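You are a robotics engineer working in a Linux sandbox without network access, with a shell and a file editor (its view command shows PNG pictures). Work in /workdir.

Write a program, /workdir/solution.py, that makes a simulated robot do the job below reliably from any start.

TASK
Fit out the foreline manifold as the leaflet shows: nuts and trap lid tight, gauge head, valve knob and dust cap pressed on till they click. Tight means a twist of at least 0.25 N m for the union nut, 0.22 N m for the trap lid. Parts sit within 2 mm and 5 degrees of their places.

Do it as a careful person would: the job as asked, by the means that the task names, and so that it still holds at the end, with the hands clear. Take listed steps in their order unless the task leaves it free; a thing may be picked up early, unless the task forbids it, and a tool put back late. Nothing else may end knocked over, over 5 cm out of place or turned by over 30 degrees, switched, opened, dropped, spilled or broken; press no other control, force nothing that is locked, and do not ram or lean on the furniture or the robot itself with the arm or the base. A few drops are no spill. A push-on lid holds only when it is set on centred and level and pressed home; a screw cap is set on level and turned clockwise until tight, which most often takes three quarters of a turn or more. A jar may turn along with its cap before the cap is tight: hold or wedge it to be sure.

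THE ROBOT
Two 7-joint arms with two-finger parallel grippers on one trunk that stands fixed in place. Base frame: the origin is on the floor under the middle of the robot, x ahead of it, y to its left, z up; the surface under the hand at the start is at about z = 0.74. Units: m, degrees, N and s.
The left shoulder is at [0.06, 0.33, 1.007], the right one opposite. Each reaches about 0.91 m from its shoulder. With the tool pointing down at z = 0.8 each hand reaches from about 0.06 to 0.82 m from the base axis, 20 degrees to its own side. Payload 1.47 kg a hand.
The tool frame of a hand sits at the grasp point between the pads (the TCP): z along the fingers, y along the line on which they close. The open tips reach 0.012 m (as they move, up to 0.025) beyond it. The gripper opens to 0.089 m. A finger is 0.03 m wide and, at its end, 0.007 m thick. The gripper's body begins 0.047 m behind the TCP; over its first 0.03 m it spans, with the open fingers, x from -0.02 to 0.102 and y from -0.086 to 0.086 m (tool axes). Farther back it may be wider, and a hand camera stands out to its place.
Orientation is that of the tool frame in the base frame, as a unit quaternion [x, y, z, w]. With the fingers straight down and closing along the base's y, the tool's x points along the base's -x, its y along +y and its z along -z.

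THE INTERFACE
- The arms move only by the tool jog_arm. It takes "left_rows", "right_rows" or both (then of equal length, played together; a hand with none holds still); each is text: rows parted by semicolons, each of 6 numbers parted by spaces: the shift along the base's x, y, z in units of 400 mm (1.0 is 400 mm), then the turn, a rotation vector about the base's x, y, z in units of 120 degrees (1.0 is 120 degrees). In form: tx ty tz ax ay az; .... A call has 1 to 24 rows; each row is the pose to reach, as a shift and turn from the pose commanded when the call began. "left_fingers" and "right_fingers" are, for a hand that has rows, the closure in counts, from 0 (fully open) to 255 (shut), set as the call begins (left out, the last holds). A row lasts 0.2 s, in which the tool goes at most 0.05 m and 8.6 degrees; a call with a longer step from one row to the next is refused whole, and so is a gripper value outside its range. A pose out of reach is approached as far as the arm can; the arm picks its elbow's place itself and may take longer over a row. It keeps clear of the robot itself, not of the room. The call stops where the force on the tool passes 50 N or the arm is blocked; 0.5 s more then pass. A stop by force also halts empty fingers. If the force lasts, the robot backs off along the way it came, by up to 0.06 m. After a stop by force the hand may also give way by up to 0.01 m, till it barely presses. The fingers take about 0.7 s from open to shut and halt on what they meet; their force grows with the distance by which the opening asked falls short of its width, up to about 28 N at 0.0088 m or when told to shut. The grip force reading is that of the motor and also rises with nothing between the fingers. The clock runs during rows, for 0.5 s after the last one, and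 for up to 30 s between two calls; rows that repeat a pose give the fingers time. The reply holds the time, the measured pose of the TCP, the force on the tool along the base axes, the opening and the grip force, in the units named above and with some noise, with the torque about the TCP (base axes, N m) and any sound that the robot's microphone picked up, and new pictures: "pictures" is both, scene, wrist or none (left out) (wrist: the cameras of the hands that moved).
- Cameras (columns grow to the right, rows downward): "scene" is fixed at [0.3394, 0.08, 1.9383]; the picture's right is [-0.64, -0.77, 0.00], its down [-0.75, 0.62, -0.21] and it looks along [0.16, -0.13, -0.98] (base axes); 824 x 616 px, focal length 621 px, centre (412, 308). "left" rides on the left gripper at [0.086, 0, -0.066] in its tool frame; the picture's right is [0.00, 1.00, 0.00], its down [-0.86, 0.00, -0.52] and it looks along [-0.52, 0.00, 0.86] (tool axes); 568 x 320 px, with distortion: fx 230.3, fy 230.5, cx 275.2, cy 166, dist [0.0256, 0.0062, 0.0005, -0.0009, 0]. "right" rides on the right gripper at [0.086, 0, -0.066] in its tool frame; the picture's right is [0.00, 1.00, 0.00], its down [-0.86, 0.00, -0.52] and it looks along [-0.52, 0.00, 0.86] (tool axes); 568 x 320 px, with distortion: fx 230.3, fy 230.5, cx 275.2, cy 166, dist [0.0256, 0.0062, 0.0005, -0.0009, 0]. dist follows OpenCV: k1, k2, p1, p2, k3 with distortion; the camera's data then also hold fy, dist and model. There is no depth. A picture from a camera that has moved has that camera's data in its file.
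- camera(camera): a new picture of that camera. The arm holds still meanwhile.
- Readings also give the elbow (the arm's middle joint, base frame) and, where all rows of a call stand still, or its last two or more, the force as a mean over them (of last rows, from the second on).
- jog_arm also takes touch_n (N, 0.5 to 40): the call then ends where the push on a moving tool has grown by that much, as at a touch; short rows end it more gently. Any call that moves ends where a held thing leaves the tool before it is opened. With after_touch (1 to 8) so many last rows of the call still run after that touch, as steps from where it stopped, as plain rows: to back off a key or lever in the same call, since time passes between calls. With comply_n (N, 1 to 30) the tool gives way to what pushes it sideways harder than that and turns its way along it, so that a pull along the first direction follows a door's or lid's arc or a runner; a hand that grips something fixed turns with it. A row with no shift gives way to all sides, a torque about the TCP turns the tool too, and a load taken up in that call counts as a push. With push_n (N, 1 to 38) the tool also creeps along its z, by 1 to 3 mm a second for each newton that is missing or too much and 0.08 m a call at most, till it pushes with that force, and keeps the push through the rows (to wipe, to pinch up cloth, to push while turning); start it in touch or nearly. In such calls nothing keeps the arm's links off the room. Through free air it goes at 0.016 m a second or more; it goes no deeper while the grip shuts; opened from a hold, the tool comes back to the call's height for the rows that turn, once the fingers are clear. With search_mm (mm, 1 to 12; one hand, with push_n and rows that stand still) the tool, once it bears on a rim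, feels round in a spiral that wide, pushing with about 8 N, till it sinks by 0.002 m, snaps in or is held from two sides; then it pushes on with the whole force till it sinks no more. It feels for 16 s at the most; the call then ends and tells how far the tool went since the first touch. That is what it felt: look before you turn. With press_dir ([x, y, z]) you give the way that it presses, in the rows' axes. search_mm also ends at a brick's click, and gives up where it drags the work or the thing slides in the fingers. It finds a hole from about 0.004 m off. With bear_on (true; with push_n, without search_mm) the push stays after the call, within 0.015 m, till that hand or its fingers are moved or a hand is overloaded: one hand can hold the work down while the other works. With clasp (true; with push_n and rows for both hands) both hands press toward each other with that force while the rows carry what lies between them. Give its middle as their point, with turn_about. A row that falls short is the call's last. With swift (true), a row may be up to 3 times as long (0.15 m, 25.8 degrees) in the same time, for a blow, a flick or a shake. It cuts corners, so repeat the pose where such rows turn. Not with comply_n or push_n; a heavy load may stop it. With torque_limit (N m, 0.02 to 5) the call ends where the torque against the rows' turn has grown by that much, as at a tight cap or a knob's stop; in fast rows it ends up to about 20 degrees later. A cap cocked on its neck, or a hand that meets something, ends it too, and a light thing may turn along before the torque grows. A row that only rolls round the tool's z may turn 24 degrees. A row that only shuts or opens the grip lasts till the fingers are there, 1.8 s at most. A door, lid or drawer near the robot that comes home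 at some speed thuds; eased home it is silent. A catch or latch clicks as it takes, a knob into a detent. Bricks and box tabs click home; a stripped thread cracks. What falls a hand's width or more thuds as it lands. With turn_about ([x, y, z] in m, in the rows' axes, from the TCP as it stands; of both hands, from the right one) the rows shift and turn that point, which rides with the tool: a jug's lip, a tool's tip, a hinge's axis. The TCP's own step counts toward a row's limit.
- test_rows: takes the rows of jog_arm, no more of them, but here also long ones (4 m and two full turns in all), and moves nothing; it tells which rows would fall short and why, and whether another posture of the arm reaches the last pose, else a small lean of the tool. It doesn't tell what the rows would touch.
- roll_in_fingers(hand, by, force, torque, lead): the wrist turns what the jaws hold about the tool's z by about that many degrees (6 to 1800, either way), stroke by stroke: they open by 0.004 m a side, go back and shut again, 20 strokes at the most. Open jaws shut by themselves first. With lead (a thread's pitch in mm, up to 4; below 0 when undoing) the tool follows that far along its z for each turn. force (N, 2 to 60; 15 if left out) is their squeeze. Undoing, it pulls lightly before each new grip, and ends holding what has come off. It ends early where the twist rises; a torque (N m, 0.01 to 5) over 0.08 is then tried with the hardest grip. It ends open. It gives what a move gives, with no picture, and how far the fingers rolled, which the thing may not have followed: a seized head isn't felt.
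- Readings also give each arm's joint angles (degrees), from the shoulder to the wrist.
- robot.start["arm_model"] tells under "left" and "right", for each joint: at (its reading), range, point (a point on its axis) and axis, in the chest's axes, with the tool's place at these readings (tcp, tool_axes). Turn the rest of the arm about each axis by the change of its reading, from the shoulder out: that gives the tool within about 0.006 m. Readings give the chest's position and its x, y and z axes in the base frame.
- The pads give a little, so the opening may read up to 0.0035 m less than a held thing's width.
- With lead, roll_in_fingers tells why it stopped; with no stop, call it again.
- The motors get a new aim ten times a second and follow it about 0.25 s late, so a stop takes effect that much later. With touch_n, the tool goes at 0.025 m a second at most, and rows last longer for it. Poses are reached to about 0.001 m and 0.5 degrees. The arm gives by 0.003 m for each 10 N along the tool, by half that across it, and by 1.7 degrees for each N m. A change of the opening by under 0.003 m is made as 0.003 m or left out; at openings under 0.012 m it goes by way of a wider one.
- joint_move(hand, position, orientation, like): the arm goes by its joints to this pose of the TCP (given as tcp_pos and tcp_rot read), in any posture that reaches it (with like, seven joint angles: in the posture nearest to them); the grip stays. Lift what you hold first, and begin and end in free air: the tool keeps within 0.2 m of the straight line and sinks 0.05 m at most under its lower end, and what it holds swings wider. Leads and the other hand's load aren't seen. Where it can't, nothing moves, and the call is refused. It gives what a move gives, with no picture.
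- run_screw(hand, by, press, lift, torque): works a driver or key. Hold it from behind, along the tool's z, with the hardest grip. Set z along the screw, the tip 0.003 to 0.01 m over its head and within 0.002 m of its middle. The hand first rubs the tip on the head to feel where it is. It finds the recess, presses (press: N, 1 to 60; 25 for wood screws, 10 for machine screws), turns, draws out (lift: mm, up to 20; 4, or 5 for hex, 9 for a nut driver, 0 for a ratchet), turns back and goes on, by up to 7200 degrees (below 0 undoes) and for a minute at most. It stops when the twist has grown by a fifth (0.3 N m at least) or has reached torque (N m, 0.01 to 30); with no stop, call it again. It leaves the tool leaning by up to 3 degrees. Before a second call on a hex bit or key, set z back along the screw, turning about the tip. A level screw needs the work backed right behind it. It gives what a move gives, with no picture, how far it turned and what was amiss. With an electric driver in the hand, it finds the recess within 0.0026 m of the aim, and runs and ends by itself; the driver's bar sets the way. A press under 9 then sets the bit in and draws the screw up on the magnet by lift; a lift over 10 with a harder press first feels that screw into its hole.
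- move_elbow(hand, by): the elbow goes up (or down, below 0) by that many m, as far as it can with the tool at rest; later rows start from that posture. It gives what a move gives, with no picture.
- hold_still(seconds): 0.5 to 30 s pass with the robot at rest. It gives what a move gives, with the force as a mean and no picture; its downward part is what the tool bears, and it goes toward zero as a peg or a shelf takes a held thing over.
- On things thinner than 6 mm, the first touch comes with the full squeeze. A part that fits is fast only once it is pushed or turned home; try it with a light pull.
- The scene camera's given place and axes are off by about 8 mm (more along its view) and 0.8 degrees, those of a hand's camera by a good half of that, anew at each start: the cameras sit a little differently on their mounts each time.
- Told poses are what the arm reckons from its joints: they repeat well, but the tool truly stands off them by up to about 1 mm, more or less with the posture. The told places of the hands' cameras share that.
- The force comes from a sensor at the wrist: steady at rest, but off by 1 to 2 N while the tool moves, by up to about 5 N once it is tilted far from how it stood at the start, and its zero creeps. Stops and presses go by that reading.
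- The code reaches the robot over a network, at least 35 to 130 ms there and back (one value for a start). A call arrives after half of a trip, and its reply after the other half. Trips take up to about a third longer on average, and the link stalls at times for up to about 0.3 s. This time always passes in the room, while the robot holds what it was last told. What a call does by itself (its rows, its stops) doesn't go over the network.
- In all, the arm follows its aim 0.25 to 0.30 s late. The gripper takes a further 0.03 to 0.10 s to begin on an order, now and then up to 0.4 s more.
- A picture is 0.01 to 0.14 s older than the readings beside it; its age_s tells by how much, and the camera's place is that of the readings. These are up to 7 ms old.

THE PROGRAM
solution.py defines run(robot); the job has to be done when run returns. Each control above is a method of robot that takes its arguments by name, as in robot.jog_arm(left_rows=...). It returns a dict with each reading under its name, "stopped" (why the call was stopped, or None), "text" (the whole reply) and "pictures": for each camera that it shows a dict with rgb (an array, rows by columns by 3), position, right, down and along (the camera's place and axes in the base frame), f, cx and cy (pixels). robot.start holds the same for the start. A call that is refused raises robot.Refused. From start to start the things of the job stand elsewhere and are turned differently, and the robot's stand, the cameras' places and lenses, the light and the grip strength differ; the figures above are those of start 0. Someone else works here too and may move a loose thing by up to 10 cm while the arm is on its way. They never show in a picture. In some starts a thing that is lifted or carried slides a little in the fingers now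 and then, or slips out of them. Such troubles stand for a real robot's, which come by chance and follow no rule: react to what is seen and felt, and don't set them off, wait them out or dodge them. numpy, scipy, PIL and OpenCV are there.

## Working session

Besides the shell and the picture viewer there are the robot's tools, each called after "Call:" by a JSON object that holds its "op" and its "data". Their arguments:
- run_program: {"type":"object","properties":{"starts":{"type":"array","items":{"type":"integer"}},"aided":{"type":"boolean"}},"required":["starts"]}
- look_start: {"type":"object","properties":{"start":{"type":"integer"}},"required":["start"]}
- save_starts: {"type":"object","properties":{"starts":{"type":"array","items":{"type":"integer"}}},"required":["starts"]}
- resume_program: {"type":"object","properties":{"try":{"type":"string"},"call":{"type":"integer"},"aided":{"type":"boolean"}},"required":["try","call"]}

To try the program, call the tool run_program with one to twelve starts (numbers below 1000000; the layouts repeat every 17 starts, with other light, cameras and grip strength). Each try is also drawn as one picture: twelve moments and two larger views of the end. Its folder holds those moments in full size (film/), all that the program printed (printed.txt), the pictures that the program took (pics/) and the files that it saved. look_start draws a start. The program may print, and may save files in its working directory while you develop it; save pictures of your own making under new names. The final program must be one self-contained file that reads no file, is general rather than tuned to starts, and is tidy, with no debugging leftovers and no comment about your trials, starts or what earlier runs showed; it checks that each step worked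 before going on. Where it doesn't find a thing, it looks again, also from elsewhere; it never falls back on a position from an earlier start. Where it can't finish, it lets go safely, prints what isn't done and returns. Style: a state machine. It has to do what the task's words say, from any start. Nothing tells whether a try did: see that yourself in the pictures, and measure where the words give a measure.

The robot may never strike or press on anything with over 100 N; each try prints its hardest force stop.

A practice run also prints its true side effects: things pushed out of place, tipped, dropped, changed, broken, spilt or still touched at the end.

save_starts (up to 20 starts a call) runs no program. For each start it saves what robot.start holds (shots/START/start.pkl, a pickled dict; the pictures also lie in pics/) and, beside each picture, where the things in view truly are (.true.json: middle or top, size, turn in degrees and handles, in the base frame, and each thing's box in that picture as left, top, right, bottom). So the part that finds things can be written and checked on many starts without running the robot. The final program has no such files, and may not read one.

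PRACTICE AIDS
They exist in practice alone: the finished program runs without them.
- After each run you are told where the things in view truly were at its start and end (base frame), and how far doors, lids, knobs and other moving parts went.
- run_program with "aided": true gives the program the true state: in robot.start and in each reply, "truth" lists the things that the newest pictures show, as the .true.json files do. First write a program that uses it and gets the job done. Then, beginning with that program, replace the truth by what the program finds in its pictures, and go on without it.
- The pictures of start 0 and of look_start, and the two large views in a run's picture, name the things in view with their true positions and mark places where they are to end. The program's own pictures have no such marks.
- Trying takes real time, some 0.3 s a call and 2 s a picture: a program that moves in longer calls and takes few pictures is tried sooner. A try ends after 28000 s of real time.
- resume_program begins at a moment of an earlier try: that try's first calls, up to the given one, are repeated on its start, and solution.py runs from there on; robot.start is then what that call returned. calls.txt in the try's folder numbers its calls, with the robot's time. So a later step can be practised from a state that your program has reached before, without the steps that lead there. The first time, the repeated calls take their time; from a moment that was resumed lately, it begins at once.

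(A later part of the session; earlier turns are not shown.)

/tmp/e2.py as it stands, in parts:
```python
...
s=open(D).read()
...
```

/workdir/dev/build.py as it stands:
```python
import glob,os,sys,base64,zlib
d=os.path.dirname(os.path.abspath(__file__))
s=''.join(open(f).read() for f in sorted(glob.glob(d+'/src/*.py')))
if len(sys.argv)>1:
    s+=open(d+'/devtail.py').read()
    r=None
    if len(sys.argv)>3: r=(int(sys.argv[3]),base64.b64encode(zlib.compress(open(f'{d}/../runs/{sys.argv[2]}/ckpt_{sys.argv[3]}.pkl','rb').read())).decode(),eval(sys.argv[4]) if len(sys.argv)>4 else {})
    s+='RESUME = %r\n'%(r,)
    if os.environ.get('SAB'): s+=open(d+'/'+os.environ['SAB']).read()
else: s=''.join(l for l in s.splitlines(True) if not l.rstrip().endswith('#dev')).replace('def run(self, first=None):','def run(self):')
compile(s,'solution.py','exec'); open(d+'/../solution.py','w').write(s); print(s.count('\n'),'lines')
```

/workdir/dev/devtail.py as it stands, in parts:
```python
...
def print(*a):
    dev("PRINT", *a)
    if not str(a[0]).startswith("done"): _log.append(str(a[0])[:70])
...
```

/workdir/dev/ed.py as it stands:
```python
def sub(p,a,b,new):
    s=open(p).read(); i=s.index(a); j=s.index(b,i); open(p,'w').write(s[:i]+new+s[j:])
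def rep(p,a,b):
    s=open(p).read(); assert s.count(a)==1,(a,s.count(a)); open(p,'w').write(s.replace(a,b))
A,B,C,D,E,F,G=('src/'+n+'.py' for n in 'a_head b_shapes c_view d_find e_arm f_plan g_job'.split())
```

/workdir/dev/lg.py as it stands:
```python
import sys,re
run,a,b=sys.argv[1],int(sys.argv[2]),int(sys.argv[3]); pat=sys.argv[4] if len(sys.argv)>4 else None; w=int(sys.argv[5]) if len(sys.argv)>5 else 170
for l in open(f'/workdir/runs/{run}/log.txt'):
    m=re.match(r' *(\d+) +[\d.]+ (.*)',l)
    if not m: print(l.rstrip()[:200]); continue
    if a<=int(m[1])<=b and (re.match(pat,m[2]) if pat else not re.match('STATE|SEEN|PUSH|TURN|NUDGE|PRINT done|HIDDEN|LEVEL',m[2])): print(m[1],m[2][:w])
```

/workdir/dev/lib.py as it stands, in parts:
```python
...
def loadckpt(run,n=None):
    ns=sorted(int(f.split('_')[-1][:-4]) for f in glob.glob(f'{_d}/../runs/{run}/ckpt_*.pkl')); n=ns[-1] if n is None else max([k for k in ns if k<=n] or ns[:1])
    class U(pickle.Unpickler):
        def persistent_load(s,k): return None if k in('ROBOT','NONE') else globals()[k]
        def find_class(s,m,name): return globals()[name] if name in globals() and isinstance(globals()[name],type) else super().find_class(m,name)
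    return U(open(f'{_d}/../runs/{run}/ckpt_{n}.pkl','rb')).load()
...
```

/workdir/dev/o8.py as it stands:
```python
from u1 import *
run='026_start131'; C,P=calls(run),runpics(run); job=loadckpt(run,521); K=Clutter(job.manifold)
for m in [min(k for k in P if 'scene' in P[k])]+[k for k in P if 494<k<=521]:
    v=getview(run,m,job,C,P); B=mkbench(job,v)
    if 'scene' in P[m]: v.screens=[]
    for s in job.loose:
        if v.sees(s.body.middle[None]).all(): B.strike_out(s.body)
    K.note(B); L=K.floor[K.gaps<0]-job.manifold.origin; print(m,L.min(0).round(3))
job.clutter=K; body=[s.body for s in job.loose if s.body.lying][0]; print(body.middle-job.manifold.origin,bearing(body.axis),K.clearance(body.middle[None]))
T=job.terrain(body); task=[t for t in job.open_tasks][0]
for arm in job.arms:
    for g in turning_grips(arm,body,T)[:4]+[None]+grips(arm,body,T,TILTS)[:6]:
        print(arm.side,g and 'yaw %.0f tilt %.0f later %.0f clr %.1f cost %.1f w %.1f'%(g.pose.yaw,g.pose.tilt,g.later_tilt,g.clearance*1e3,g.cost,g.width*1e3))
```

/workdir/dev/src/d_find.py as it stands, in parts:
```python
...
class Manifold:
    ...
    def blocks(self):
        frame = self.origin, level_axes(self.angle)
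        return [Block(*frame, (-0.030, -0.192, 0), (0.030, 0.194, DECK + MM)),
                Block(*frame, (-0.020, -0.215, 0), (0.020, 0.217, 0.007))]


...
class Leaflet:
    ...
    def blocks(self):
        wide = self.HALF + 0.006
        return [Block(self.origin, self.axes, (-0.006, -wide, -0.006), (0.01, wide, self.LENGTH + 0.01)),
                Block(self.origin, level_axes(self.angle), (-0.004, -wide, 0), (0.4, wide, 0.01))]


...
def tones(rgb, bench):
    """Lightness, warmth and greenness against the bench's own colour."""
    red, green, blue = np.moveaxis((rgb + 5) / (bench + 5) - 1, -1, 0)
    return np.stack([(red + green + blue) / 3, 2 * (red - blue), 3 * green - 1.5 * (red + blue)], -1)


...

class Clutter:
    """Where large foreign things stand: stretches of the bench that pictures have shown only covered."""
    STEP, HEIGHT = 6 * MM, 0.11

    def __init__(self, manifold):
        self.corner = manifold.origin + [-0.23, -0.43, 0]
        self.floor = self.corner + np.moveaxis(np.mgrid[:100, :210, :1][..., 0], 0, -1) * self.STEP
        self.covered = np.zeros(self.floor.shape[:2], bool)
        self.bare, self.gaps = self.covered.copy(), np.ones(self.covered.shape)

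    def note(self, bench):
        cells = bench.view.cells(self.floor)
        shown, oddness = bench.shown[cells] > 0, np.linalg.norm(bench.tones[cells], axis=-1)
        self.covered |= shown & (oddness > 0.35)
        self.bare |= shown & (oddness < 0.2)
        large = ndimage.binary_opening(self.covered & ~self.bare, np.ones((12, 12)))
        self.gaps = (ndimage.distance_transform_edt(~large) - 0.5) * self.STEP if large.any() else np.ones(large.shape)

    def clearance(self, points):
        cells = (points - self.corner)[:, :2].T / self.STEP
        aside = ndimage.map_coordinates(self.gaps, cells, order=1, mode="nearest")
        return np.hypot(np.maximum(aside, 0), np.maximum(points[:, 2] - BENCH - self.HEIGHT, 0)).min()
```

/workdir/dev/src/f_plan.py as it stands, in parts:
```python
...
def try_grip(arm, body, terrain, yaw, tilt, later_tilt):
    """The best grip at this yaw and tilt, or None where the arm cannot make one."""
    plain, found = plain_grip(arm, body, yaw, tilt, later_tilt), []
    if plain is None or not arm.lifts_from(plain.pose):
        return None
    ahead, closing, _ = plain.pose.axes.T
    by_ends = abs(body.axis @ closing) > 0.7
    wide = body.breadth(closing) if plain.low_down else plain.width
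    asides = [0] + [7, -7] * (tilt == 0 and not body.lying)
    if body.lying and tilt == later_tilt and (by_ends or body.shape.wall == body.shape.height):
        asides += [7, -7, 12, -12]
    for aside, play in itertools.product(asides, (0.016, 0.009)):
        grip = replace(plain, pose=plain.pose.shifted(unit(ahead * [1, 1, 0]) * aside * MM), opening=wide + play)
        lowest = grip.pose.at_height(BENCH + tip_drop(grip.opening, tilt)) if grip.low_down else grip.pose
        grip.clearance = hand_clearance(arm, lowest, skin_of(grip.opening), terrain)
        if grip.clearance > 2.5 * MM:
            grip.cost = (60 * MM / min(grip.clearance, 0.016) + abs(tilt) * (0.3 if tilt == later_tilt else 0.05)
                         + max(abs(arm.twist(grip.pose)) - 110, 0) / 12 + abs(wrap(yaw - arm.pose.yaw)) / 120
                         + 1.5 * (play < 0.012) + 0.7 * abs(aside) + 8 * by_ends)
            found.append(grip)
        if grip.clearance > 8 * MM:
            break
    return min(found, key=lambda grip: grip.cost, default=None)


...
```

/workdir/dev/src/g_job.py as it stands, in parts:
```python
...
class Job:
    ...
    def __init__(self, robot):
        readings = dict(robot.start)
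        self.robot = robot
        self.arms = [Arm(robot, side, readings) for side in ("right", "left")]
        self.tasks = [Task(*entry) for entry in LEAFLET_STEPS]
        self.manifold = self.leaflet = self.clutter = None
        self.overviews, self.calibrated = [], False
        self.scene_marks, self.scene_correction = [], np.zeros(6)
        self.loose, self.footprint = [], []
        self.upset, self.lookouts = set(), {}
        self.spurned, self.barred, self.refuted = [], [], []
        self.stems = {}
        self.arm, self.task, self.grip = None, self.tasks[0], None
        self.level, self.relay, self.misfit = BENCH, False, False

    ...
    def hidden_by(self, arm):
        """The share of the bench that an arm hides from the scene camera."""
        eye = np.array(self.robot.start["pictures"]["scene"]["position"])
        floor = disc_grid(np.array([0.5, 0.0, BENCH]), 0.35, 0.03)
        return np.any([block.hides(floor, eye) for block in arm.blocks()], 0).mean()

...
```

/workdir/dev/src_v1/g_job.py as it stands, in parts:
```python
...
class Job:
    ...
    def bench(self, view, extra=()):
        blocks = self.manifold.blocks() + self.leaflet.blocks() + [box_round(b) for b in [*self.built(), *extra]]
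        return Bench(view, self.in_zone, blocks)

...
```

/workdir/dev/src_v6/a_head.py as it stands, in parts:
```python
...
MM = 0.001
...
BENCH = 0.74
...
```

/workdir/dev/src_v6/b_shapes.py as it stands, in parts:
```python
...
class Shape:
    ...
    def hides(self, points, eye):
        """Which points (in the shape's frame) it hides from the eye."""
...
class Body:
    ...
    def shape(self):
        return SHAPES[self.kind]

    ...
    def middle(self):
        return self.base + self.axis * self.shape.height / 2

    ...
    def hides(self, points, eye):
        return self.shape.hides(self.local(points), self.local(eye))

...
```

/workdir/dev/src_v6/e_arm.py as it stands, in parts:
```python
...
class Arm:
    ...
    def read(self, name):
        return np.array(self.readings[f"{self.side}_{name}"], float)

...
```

Call:
{"op": "resume_program", "data": {"try": "026_start131", "call": 494}}

```text
start 131: the program ran to its end; ended at 909 s after 9 calls; force stops 0; side effects: none; picture: runs/027_start131/film.png
truly, at the start (base frame, m): small centring ring middle [0.479, 0.183, 0.745], turned 89.0 degrees; gauge tube middle [0.414, -0.277, 0.766], turned 165.0 degrees; small centring ring middle [0.665, -0.044, 0.745], turned 118.0 degrees; valve housing middle [0.452, -0.389, 0.763], turned 82.0 degrees; small centring ring middle [0.658, -0.185, 0.745], turned -70.0 degrees; blanking stopper middle [0.513, -0.27, 0.756], turned 166.0 degrees; small centring ring middle [0.465, -0.094, 0.745], turned -164.0 degrees; hose nozzle middle [0.661, -0.381, 0.765], turned -82.0 degrees; drying cartridge middle [0.618, 0.374, 0.763], turned 48.0 degrees; large centring ring middle [0.488, 0.111, 0.745], turned -10.0 degrees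; union nut middle [0.497, 0.326, 0.752], turned 127.0 degrees; union nut middle [0.396, 0.127, 0.752], turned -169.0 degrees; union nut middle [0.691, 0.073, 0.752], turned 163.0 degrees; union nut middle [0.398, 0.044, 0.752], turned -107.0 degrees; gauge head middle [0.627, -0.297, 0.758], turned -70.0 degrees; valve knob middle [0.539, -0.393, 0.748], turned -25.0 degrees
truly, at the end (base frame, m): gauge tube middle [0.575, 0.051, 0.821], turned 168.0 degrees; small centring ring middle [0.575, -0.111, 0.792], turned 64.0 degrees; valve housing middle [0.576, -0.031, 0.818], turned 80.0 degrees; blanking stopper middle [0.575, -0.111, 0.811], turned -122.0 degrees; hose nozzle middle [0.575, -0.189, 0.82], turned -77.0 degrees; union nut middle [0.497, 0.326, 0.752], turned 127.0 degrees; union nut middle [0.575, -0.03, 0.793], turned 157.0 degrees; union nut middle [0.662, 0.476, 0.766], turned 67.0 degrees; union nut middle [0.575, 0.05, 0.793], turned -140.0 degrees; gauge head middle [0.627, -0.297, 0.758], turned -70.0 degrees; valve knob middle [0.539, -0.393, 0.748], turned -25.0 degrees; dust cap middle [0.443, -0.026, 0.752], turned 103.0 degrees; trap lid middle [0.575, 0.132, 0.819], turned 41.0 degrees; yellow plug middle [0.382, 0.494, 0.746], turned 0.0 degrees; orange plug middle [0.424, 0.494, 0.746], turned 0.0 degrees; green plug middle [0.466, 0.494, 0.746], turned 0.0 degrees
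done 13;  st, hidden = max(self.arms, key=self.hidden_by), []
                      ~~~^^^^^^^^^^^^^^^^^^^^^^^^^^^^^^^
  File "solution.py", line 1712, in hidden_by
    eye = np.array(self.robot.start["pictures"]["scene"]["position"])
                   ~~~~~~~~~~~~~~~~~~~~~~~~~~~~^^^^^^^^^
KeyError: 'scene'
```

```bash
cd /workdir/dev; cat > /tmp/e4.py <<'E'
from ed import *
rep(G,'''        eye = np.array(self.robot.start["pictures"]["scene"]["position"])
''','')
rep(G,"block.hides(floor, eye) for block in arm.blocks()","block.hides(floor, self.scene_eye) for block in arm.blocks()")
rep(G,"        self.scene_marks, self.scene_correction = [], np.zeros(6)\n","        self.scene_eye = np.array(readings[\"pictures\"][\"scene\"][\"position\"])\n        self.scene_marks, self.scene_correction = [], np.zeros(6)\n")
E
PYTHONPATH=. python /tmp/e4.py; EYE=$(python -c "import json;print(json.load(open('../runs/026_start131/pics/000_scene.json'))['position'])"); python build.py dev 026_start131 494 "{'scene_eye': $EYE}"
```

```text
2467 lines
```

Call:
{"op": "resume_program", "data": {"try": "026_start131", "call": 494}}

```text
start 131: the program ran to its end; ended at 1191 s after 141 calls; force stops 0; side effects: none; picture: runs/028_start131/film.png
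truly, at the start (base frame, m): small centring ring middle [0.479, 0.183, 0.745], turned 89.0 degrees; gauge tube middle [0.414, -0.277, 0.766], turned 165.0 degrees; small centring ring middle [0.665, -0.044, 0.745], turned 118.0 degrees; valve housing middle [0.452, -0.389, 0.763], turned 82.0 degrees; small centring ring middle [0.658, -0.185, 0.745], turned -70.0 degrees; blanking stopper middle [0.513, -0.27, 0.756], turned 166.0 degrees; small centring ring middle [0.465, -0.094, 0.745], turned -164.0 degrees; hose nozzle middle [0.661, -0.381, 0.765], turned -82.0 degrees; drying cartridge middle [0.618, 0.374, 0.763], turned 48.0 degrees; large centring ring middle [0.488, 0.111, 0.745], turned -10.0 degrees; union nut middle [0.497, 0.326, 0.752], turned 127.0 degrees; union nut middle [0.396, 0.127, 0.752], turned -169.0 degrees; union nut middle [0.691, 0.073, 0.752], turned 163.0 degrees; union nut middle [0.398, 0.044, 0.752], turned -107.0 degrees; gauge head middle [0.627, -0.297, 0.758], turned -70.0 degrees; valve knob middle [0.539, -0.393, 0.748], turned -25.0 degrees
truly, at the end (base frame, m): gauge tube middle [0.575, 0.051, 0.821], turned 168.0 degrees; valve housing middle [0.576, -0.031, 0.818], turned 80.0 degrees; blanking stopper middle [0.575, -0.111, 0.811], turned -122.0 degrees; hose nozzle middle [0.575, -0.189, 0.82], turned -77.0 degrees; union nut middle [0.575, -0.11, 0.793], turned 166.0 degrees; union nut middle [0.575, -0.03, 0.793], turned 157.0 degrees; union nut middle [0.662, 0.476, 0.766], turned 67.0 degrees; union nut middle [0.575, 0.05, 0.793], turned -140.0 degrees; gauge head middle [0.627, -0.297, 0.758], turned -70.0 degrees; valve knob middle [0.539, -0.393, 0.748], turned -25.0 degrees; dust cap middle [0.443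, -0.026, 0.752], turned 103.0 degrees; trap lid middle [0.575, 0.132, 0.819], turned 41.0 degrees; yellow plug middle [0.382, 0.494, 0.746], turned 0.0 degrees; orange plug middle [0.424, 0.494, 0.746], turned 0.0 degrees; green plug middle [0.466, 0.494, 0.746], turned 0.0 degrees
done 14;  setback: no hand can get at the union nut | setback: no hand can get at the union nut | setback: no hand can get at the union nut | setback: no hand can get at the union nut | setback: no hand can get at the union nut
```

```bash
cd /workdir/dev; python lg.py 028_start131 490 640 'PRINT|CHOSE|AGAIN' 160 | head -14; cat > o9.py <<'E'
from u1 import *
job=loadckpt('028_start131'); K=job.clutter; L=K.floor[K.gaps<0]-job.manifold.origin; print(L.min(0).round(3),L.max(0).round(3))
for n in sorted(int(f.split('_')[-1][:-4]) for f in glob.glob('../runs/028_start131/ckpt_*'))[:12]:
    j=loadckpt('028_start131',n); K=j.clutter; b=[s.body for s in j.loose if s.body.lying]
    if b: print(n,(b[0].middle-j.manifold.origin).round(4),round(K.clearance(b[0].middle[None]),4))
E
python o9.py
```

```text
504 CHOSE union nut on the pump port left [0.4961 0.3246 0.74  ] lean 0 yaw -31 tilt 0 clr 37.1 cost 3.8 relay 0
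507 AGAIN [1.  1.7 0. ] 37.0
519 CHOSE union nut on the spare port right [0.4492 0.1678 0.74  ] lean 0 yaw 22 tilt 0 clr 27.7 cost 3.8  0
526 AGAIN [ 0.  -0.8  0. ] 27.0
572 PRINT done: union nut on the spare port
572 PRINT setback: no hand can get at the union nut
577 PRINT setback: no hand can get at the union nut
579 PRINT setback: no hand can get at the union nut
581 PRINT setback: no hand can get at the union nut
583 PRINT setback: no hand can get at the union nut
585 PRINT setback: no hand can get at the union nut
587 PRINT setback: no hand can get at the union nut
589 PRINT setback: no hand can get at the union nut
591 PRINT setback: no hand can get at the union nut
[-0.008  0.512  0.   ] [0.196 0.824 0.   ]
504 [0.0861 0.5038 0.0259] 0.0112
519 [0.0861 0.5038 0.0259] 0.0112
```

```bash
cd /workdir/dev; cat > /tmp/e5.py <<'E'
from ed import *
s=open(D).read(); s=s[:s.index("class Clutter:")]+'''class Clutter:
    """Where large foreign things stand: stretches of the bench that pictures have shown only covered.

    The rim of such a stretch is just the thing's shadow.
    """
    STEP, SHADOW, HEIGHT = 6 * MM, 9 * MM, 0.11

    def __init__(self, manifold):
        self.corner = manifold.origin + [-0.23, -0.43, 0]
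        self.floor = self.corner + np.moveaxis(np.mgrid[:100, :210, :1][..., 0], 0, -1) * self.STEP
        self.covered = np.zeros(self.floor.shape[:2], bool)
        self.bare, self.gaps = self.covered.copy(), np.ones(self.covered.shape)

    def note(self, bench):
        cells = bench.view.cells(self.floor)
        shown, odd = bench.shown[cells] > 0, np.linalg.norm(bench.tones[cells], axis=-1) > 0.33
        self.covered |= shown & odd
        self.bare |= shown & ~odd
        large = ndimage.binary_opening(self.covered & ~self.bare, np.ones((12, 12)))
        outside, inside = (ndimage.distance_transform_edt(cells, self.STEP) for cells in (~large, large))
        self.gaps = outside - inside + self.SHADOW if large.any() else np.ones(large.shape)

    def clearance(self, points):
        cells = (points - self.corner)[:, :2].T / self.STEP
        aside = ndimage.map_coordinates(self.gaps, cells, order=1, mode="nearest")
        return np.hypot(np.maximum(aside, 0), np.maximum(points[:, 2] - BENCH - self.HEIGHT, 0)).min()
'''
open(D,'w').write(s)
rep(F,'''    if body.lying and tilt == later_tilt and (by_ends or body.shape.wall == body.shape.height):
        asides += [7, -7, 12, -12]
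''','''    drum = body.shape.wall == body.shape.height
    if body.lying and tilt == later_tilt and (by_ends or drum):
        asides += [7, -7, 12, -12] + [20, -20] * bool(by_ends and drum and body.shape.radius > 0.019)
''')
E
PYTHONPATH=. python /tmp/e5.py; sed -i "s/run='026_start131'; C,P=calls(run),runpics(run); job=loadckpt(run,521)/run='026_start131'; C,P=calls(run),runpics(run); job=loadckpt(run,521)/; s/for m in \[min(k for k in P if 'scene' in P\[k\])\]+\[k for k in P if 494<k<=521\]/for m in [k for k in P if int(sys.argv[1])<k<=521]/; s/print(m,L.min(0).round(3))/print(m,L.min(0).round(3) if len(L) else None)/" o8.py; python o8.py 494; python o8.py 502; python o8.py 507
```

```text
496 None
498 None
501 [0.01  0.542 0.   ]
504 [0.01  0.548 0.   ]
508 [0.01  0.548 0.   ]
511 [0.01  0.548 0.   ]
521 [0.01  0.548 0.   ]
[0.0873 0.5054 0.0259] 157.93783536801394 0.04561824716677189
right None
left None
left yaw 428 tilt 40 later 40 clr 5.4 cost 31.5 w 24.0
left yaw 428 tilt 45 later 45 clr 6.0 cost 33.5 w 24.0
left yaw 428 tilt 35 later 35 clr 6.0 cost 33.9 w 24.0
left yaw 428 tilt 50 later 50 clr 5.2 cost 36.5 w 24.0
left yaw 428 tilt 55 later 55 clr 4.7 cost 39.2 w 24.0
left yaw 428 tilt 60 later 60 clr 4.6 cost 40.9 w 24.0
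504 [0.01  0.548 0.   ]
508 [0.01  0.548 0.   ]
511 [0.01  0.548 0.   ]
521 [0.01  0.548 0.   ]
[0.0873 0.5054 0.0259] 157.93783536801394 0.04561824716677189
right None
left None
left yaw 428 tilt 40 later 40 clr 5.4 cost 31.5 w 24.0
left yaw 428 tilt 45 later 45 clr 6.0 cost 33.5 w 24.0
left yaw 428 tilt 35 later 35 clr 6.0 cost 33.9 w 24.0
left yaw 428 tilt 50 later 50 clr 5.2 cost 36.5 w 24.0
left yaw 428 tilt 55 later 55 clr 4.7 cost 39.2 w 24.0
left yaw 428 tilt 60 later 60 clr 4.6 cost 40.9 w 24.0
508 [0.088 0.554 0.   ]
511 [-0.074  0.548  0.   ]
521 [-0.068  0.548  0.   ]
[0.0873 0.5054 0.0259] 157.93783536801394 0.04561824716677189
right None
left None
left yaw 428 tilt 40 later 40 clr 5.4 cost 31.5 w 24.0
left yaw 428 tilt 45 later 45 clr 6.0 cost 33.5 w 24.0
left yaw 428 tilt 35 later 35 clr 6.0 cost 33.9 w 24.0
left yaw 428 tilt 50 later 50 clr 5.2 cost 36.5 w 24.0
left yaw 428 tilt 55 later 55 clr 4.7 cost 39.2 w 24.0
left yaw 428 tilt 60 later 60 clr 4.6 cost 40.9 w 24.0
```

```bash
cd /workdir/dev && ls && wc -l src/*.py
```

```text
T8.pkl
build.py
c8.npy
c8b.npy
cal1.py
cj.py
corr.pkl
devtail.py
dr.py
drops.py
e1.py
e10.py
e11.py
e12.py
e2.py
e3.py
e4.py
e5.py
e8.py
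e9.py
ed.py
ed1.py
ed2.py
ed3.py
ed4.py
ep.py
extra.pkl
f1.py
fitshape.py
geo.py
leaf.pkl
lg.py
lib.py
lm.py
man.pkl
mk.py
mkdata.py
mkexp.py
mkexp2.py
mklooks.py
mkpairs.py
mont.py
o1.py
o2.py
o3.py
o4.py
o5.py
o6.py
o7.py
o8.py
o9.py
p1.py
p2.py
p3.py
pp.py
prof.py
pv.py
recal.py
rect.py
s1.py
s2.py
s3.py
s4.py
sab1.py
slides.py
src
src_v1
src_v2
src_v3
src_v4
src_v5
src_v6
t1.py
t10.py
t11.py
t12.py
t13.py
t14.py
t15.py
t2.py
t3.py
t4.py
t5.py
t6.py
t7.py
t8.py
t9.py
tr.py
u1.py
u2.py
u3.py
u4.py
u5.py
xlib.py
    46 src/a_head.py
   327 src/b_shapes.py
   175 src/c_view.py
   382 src/d_find.py
   287 src/e_arm.py
   348 src/f_plan.py
   853 src/g_job.py
  2418 total
```

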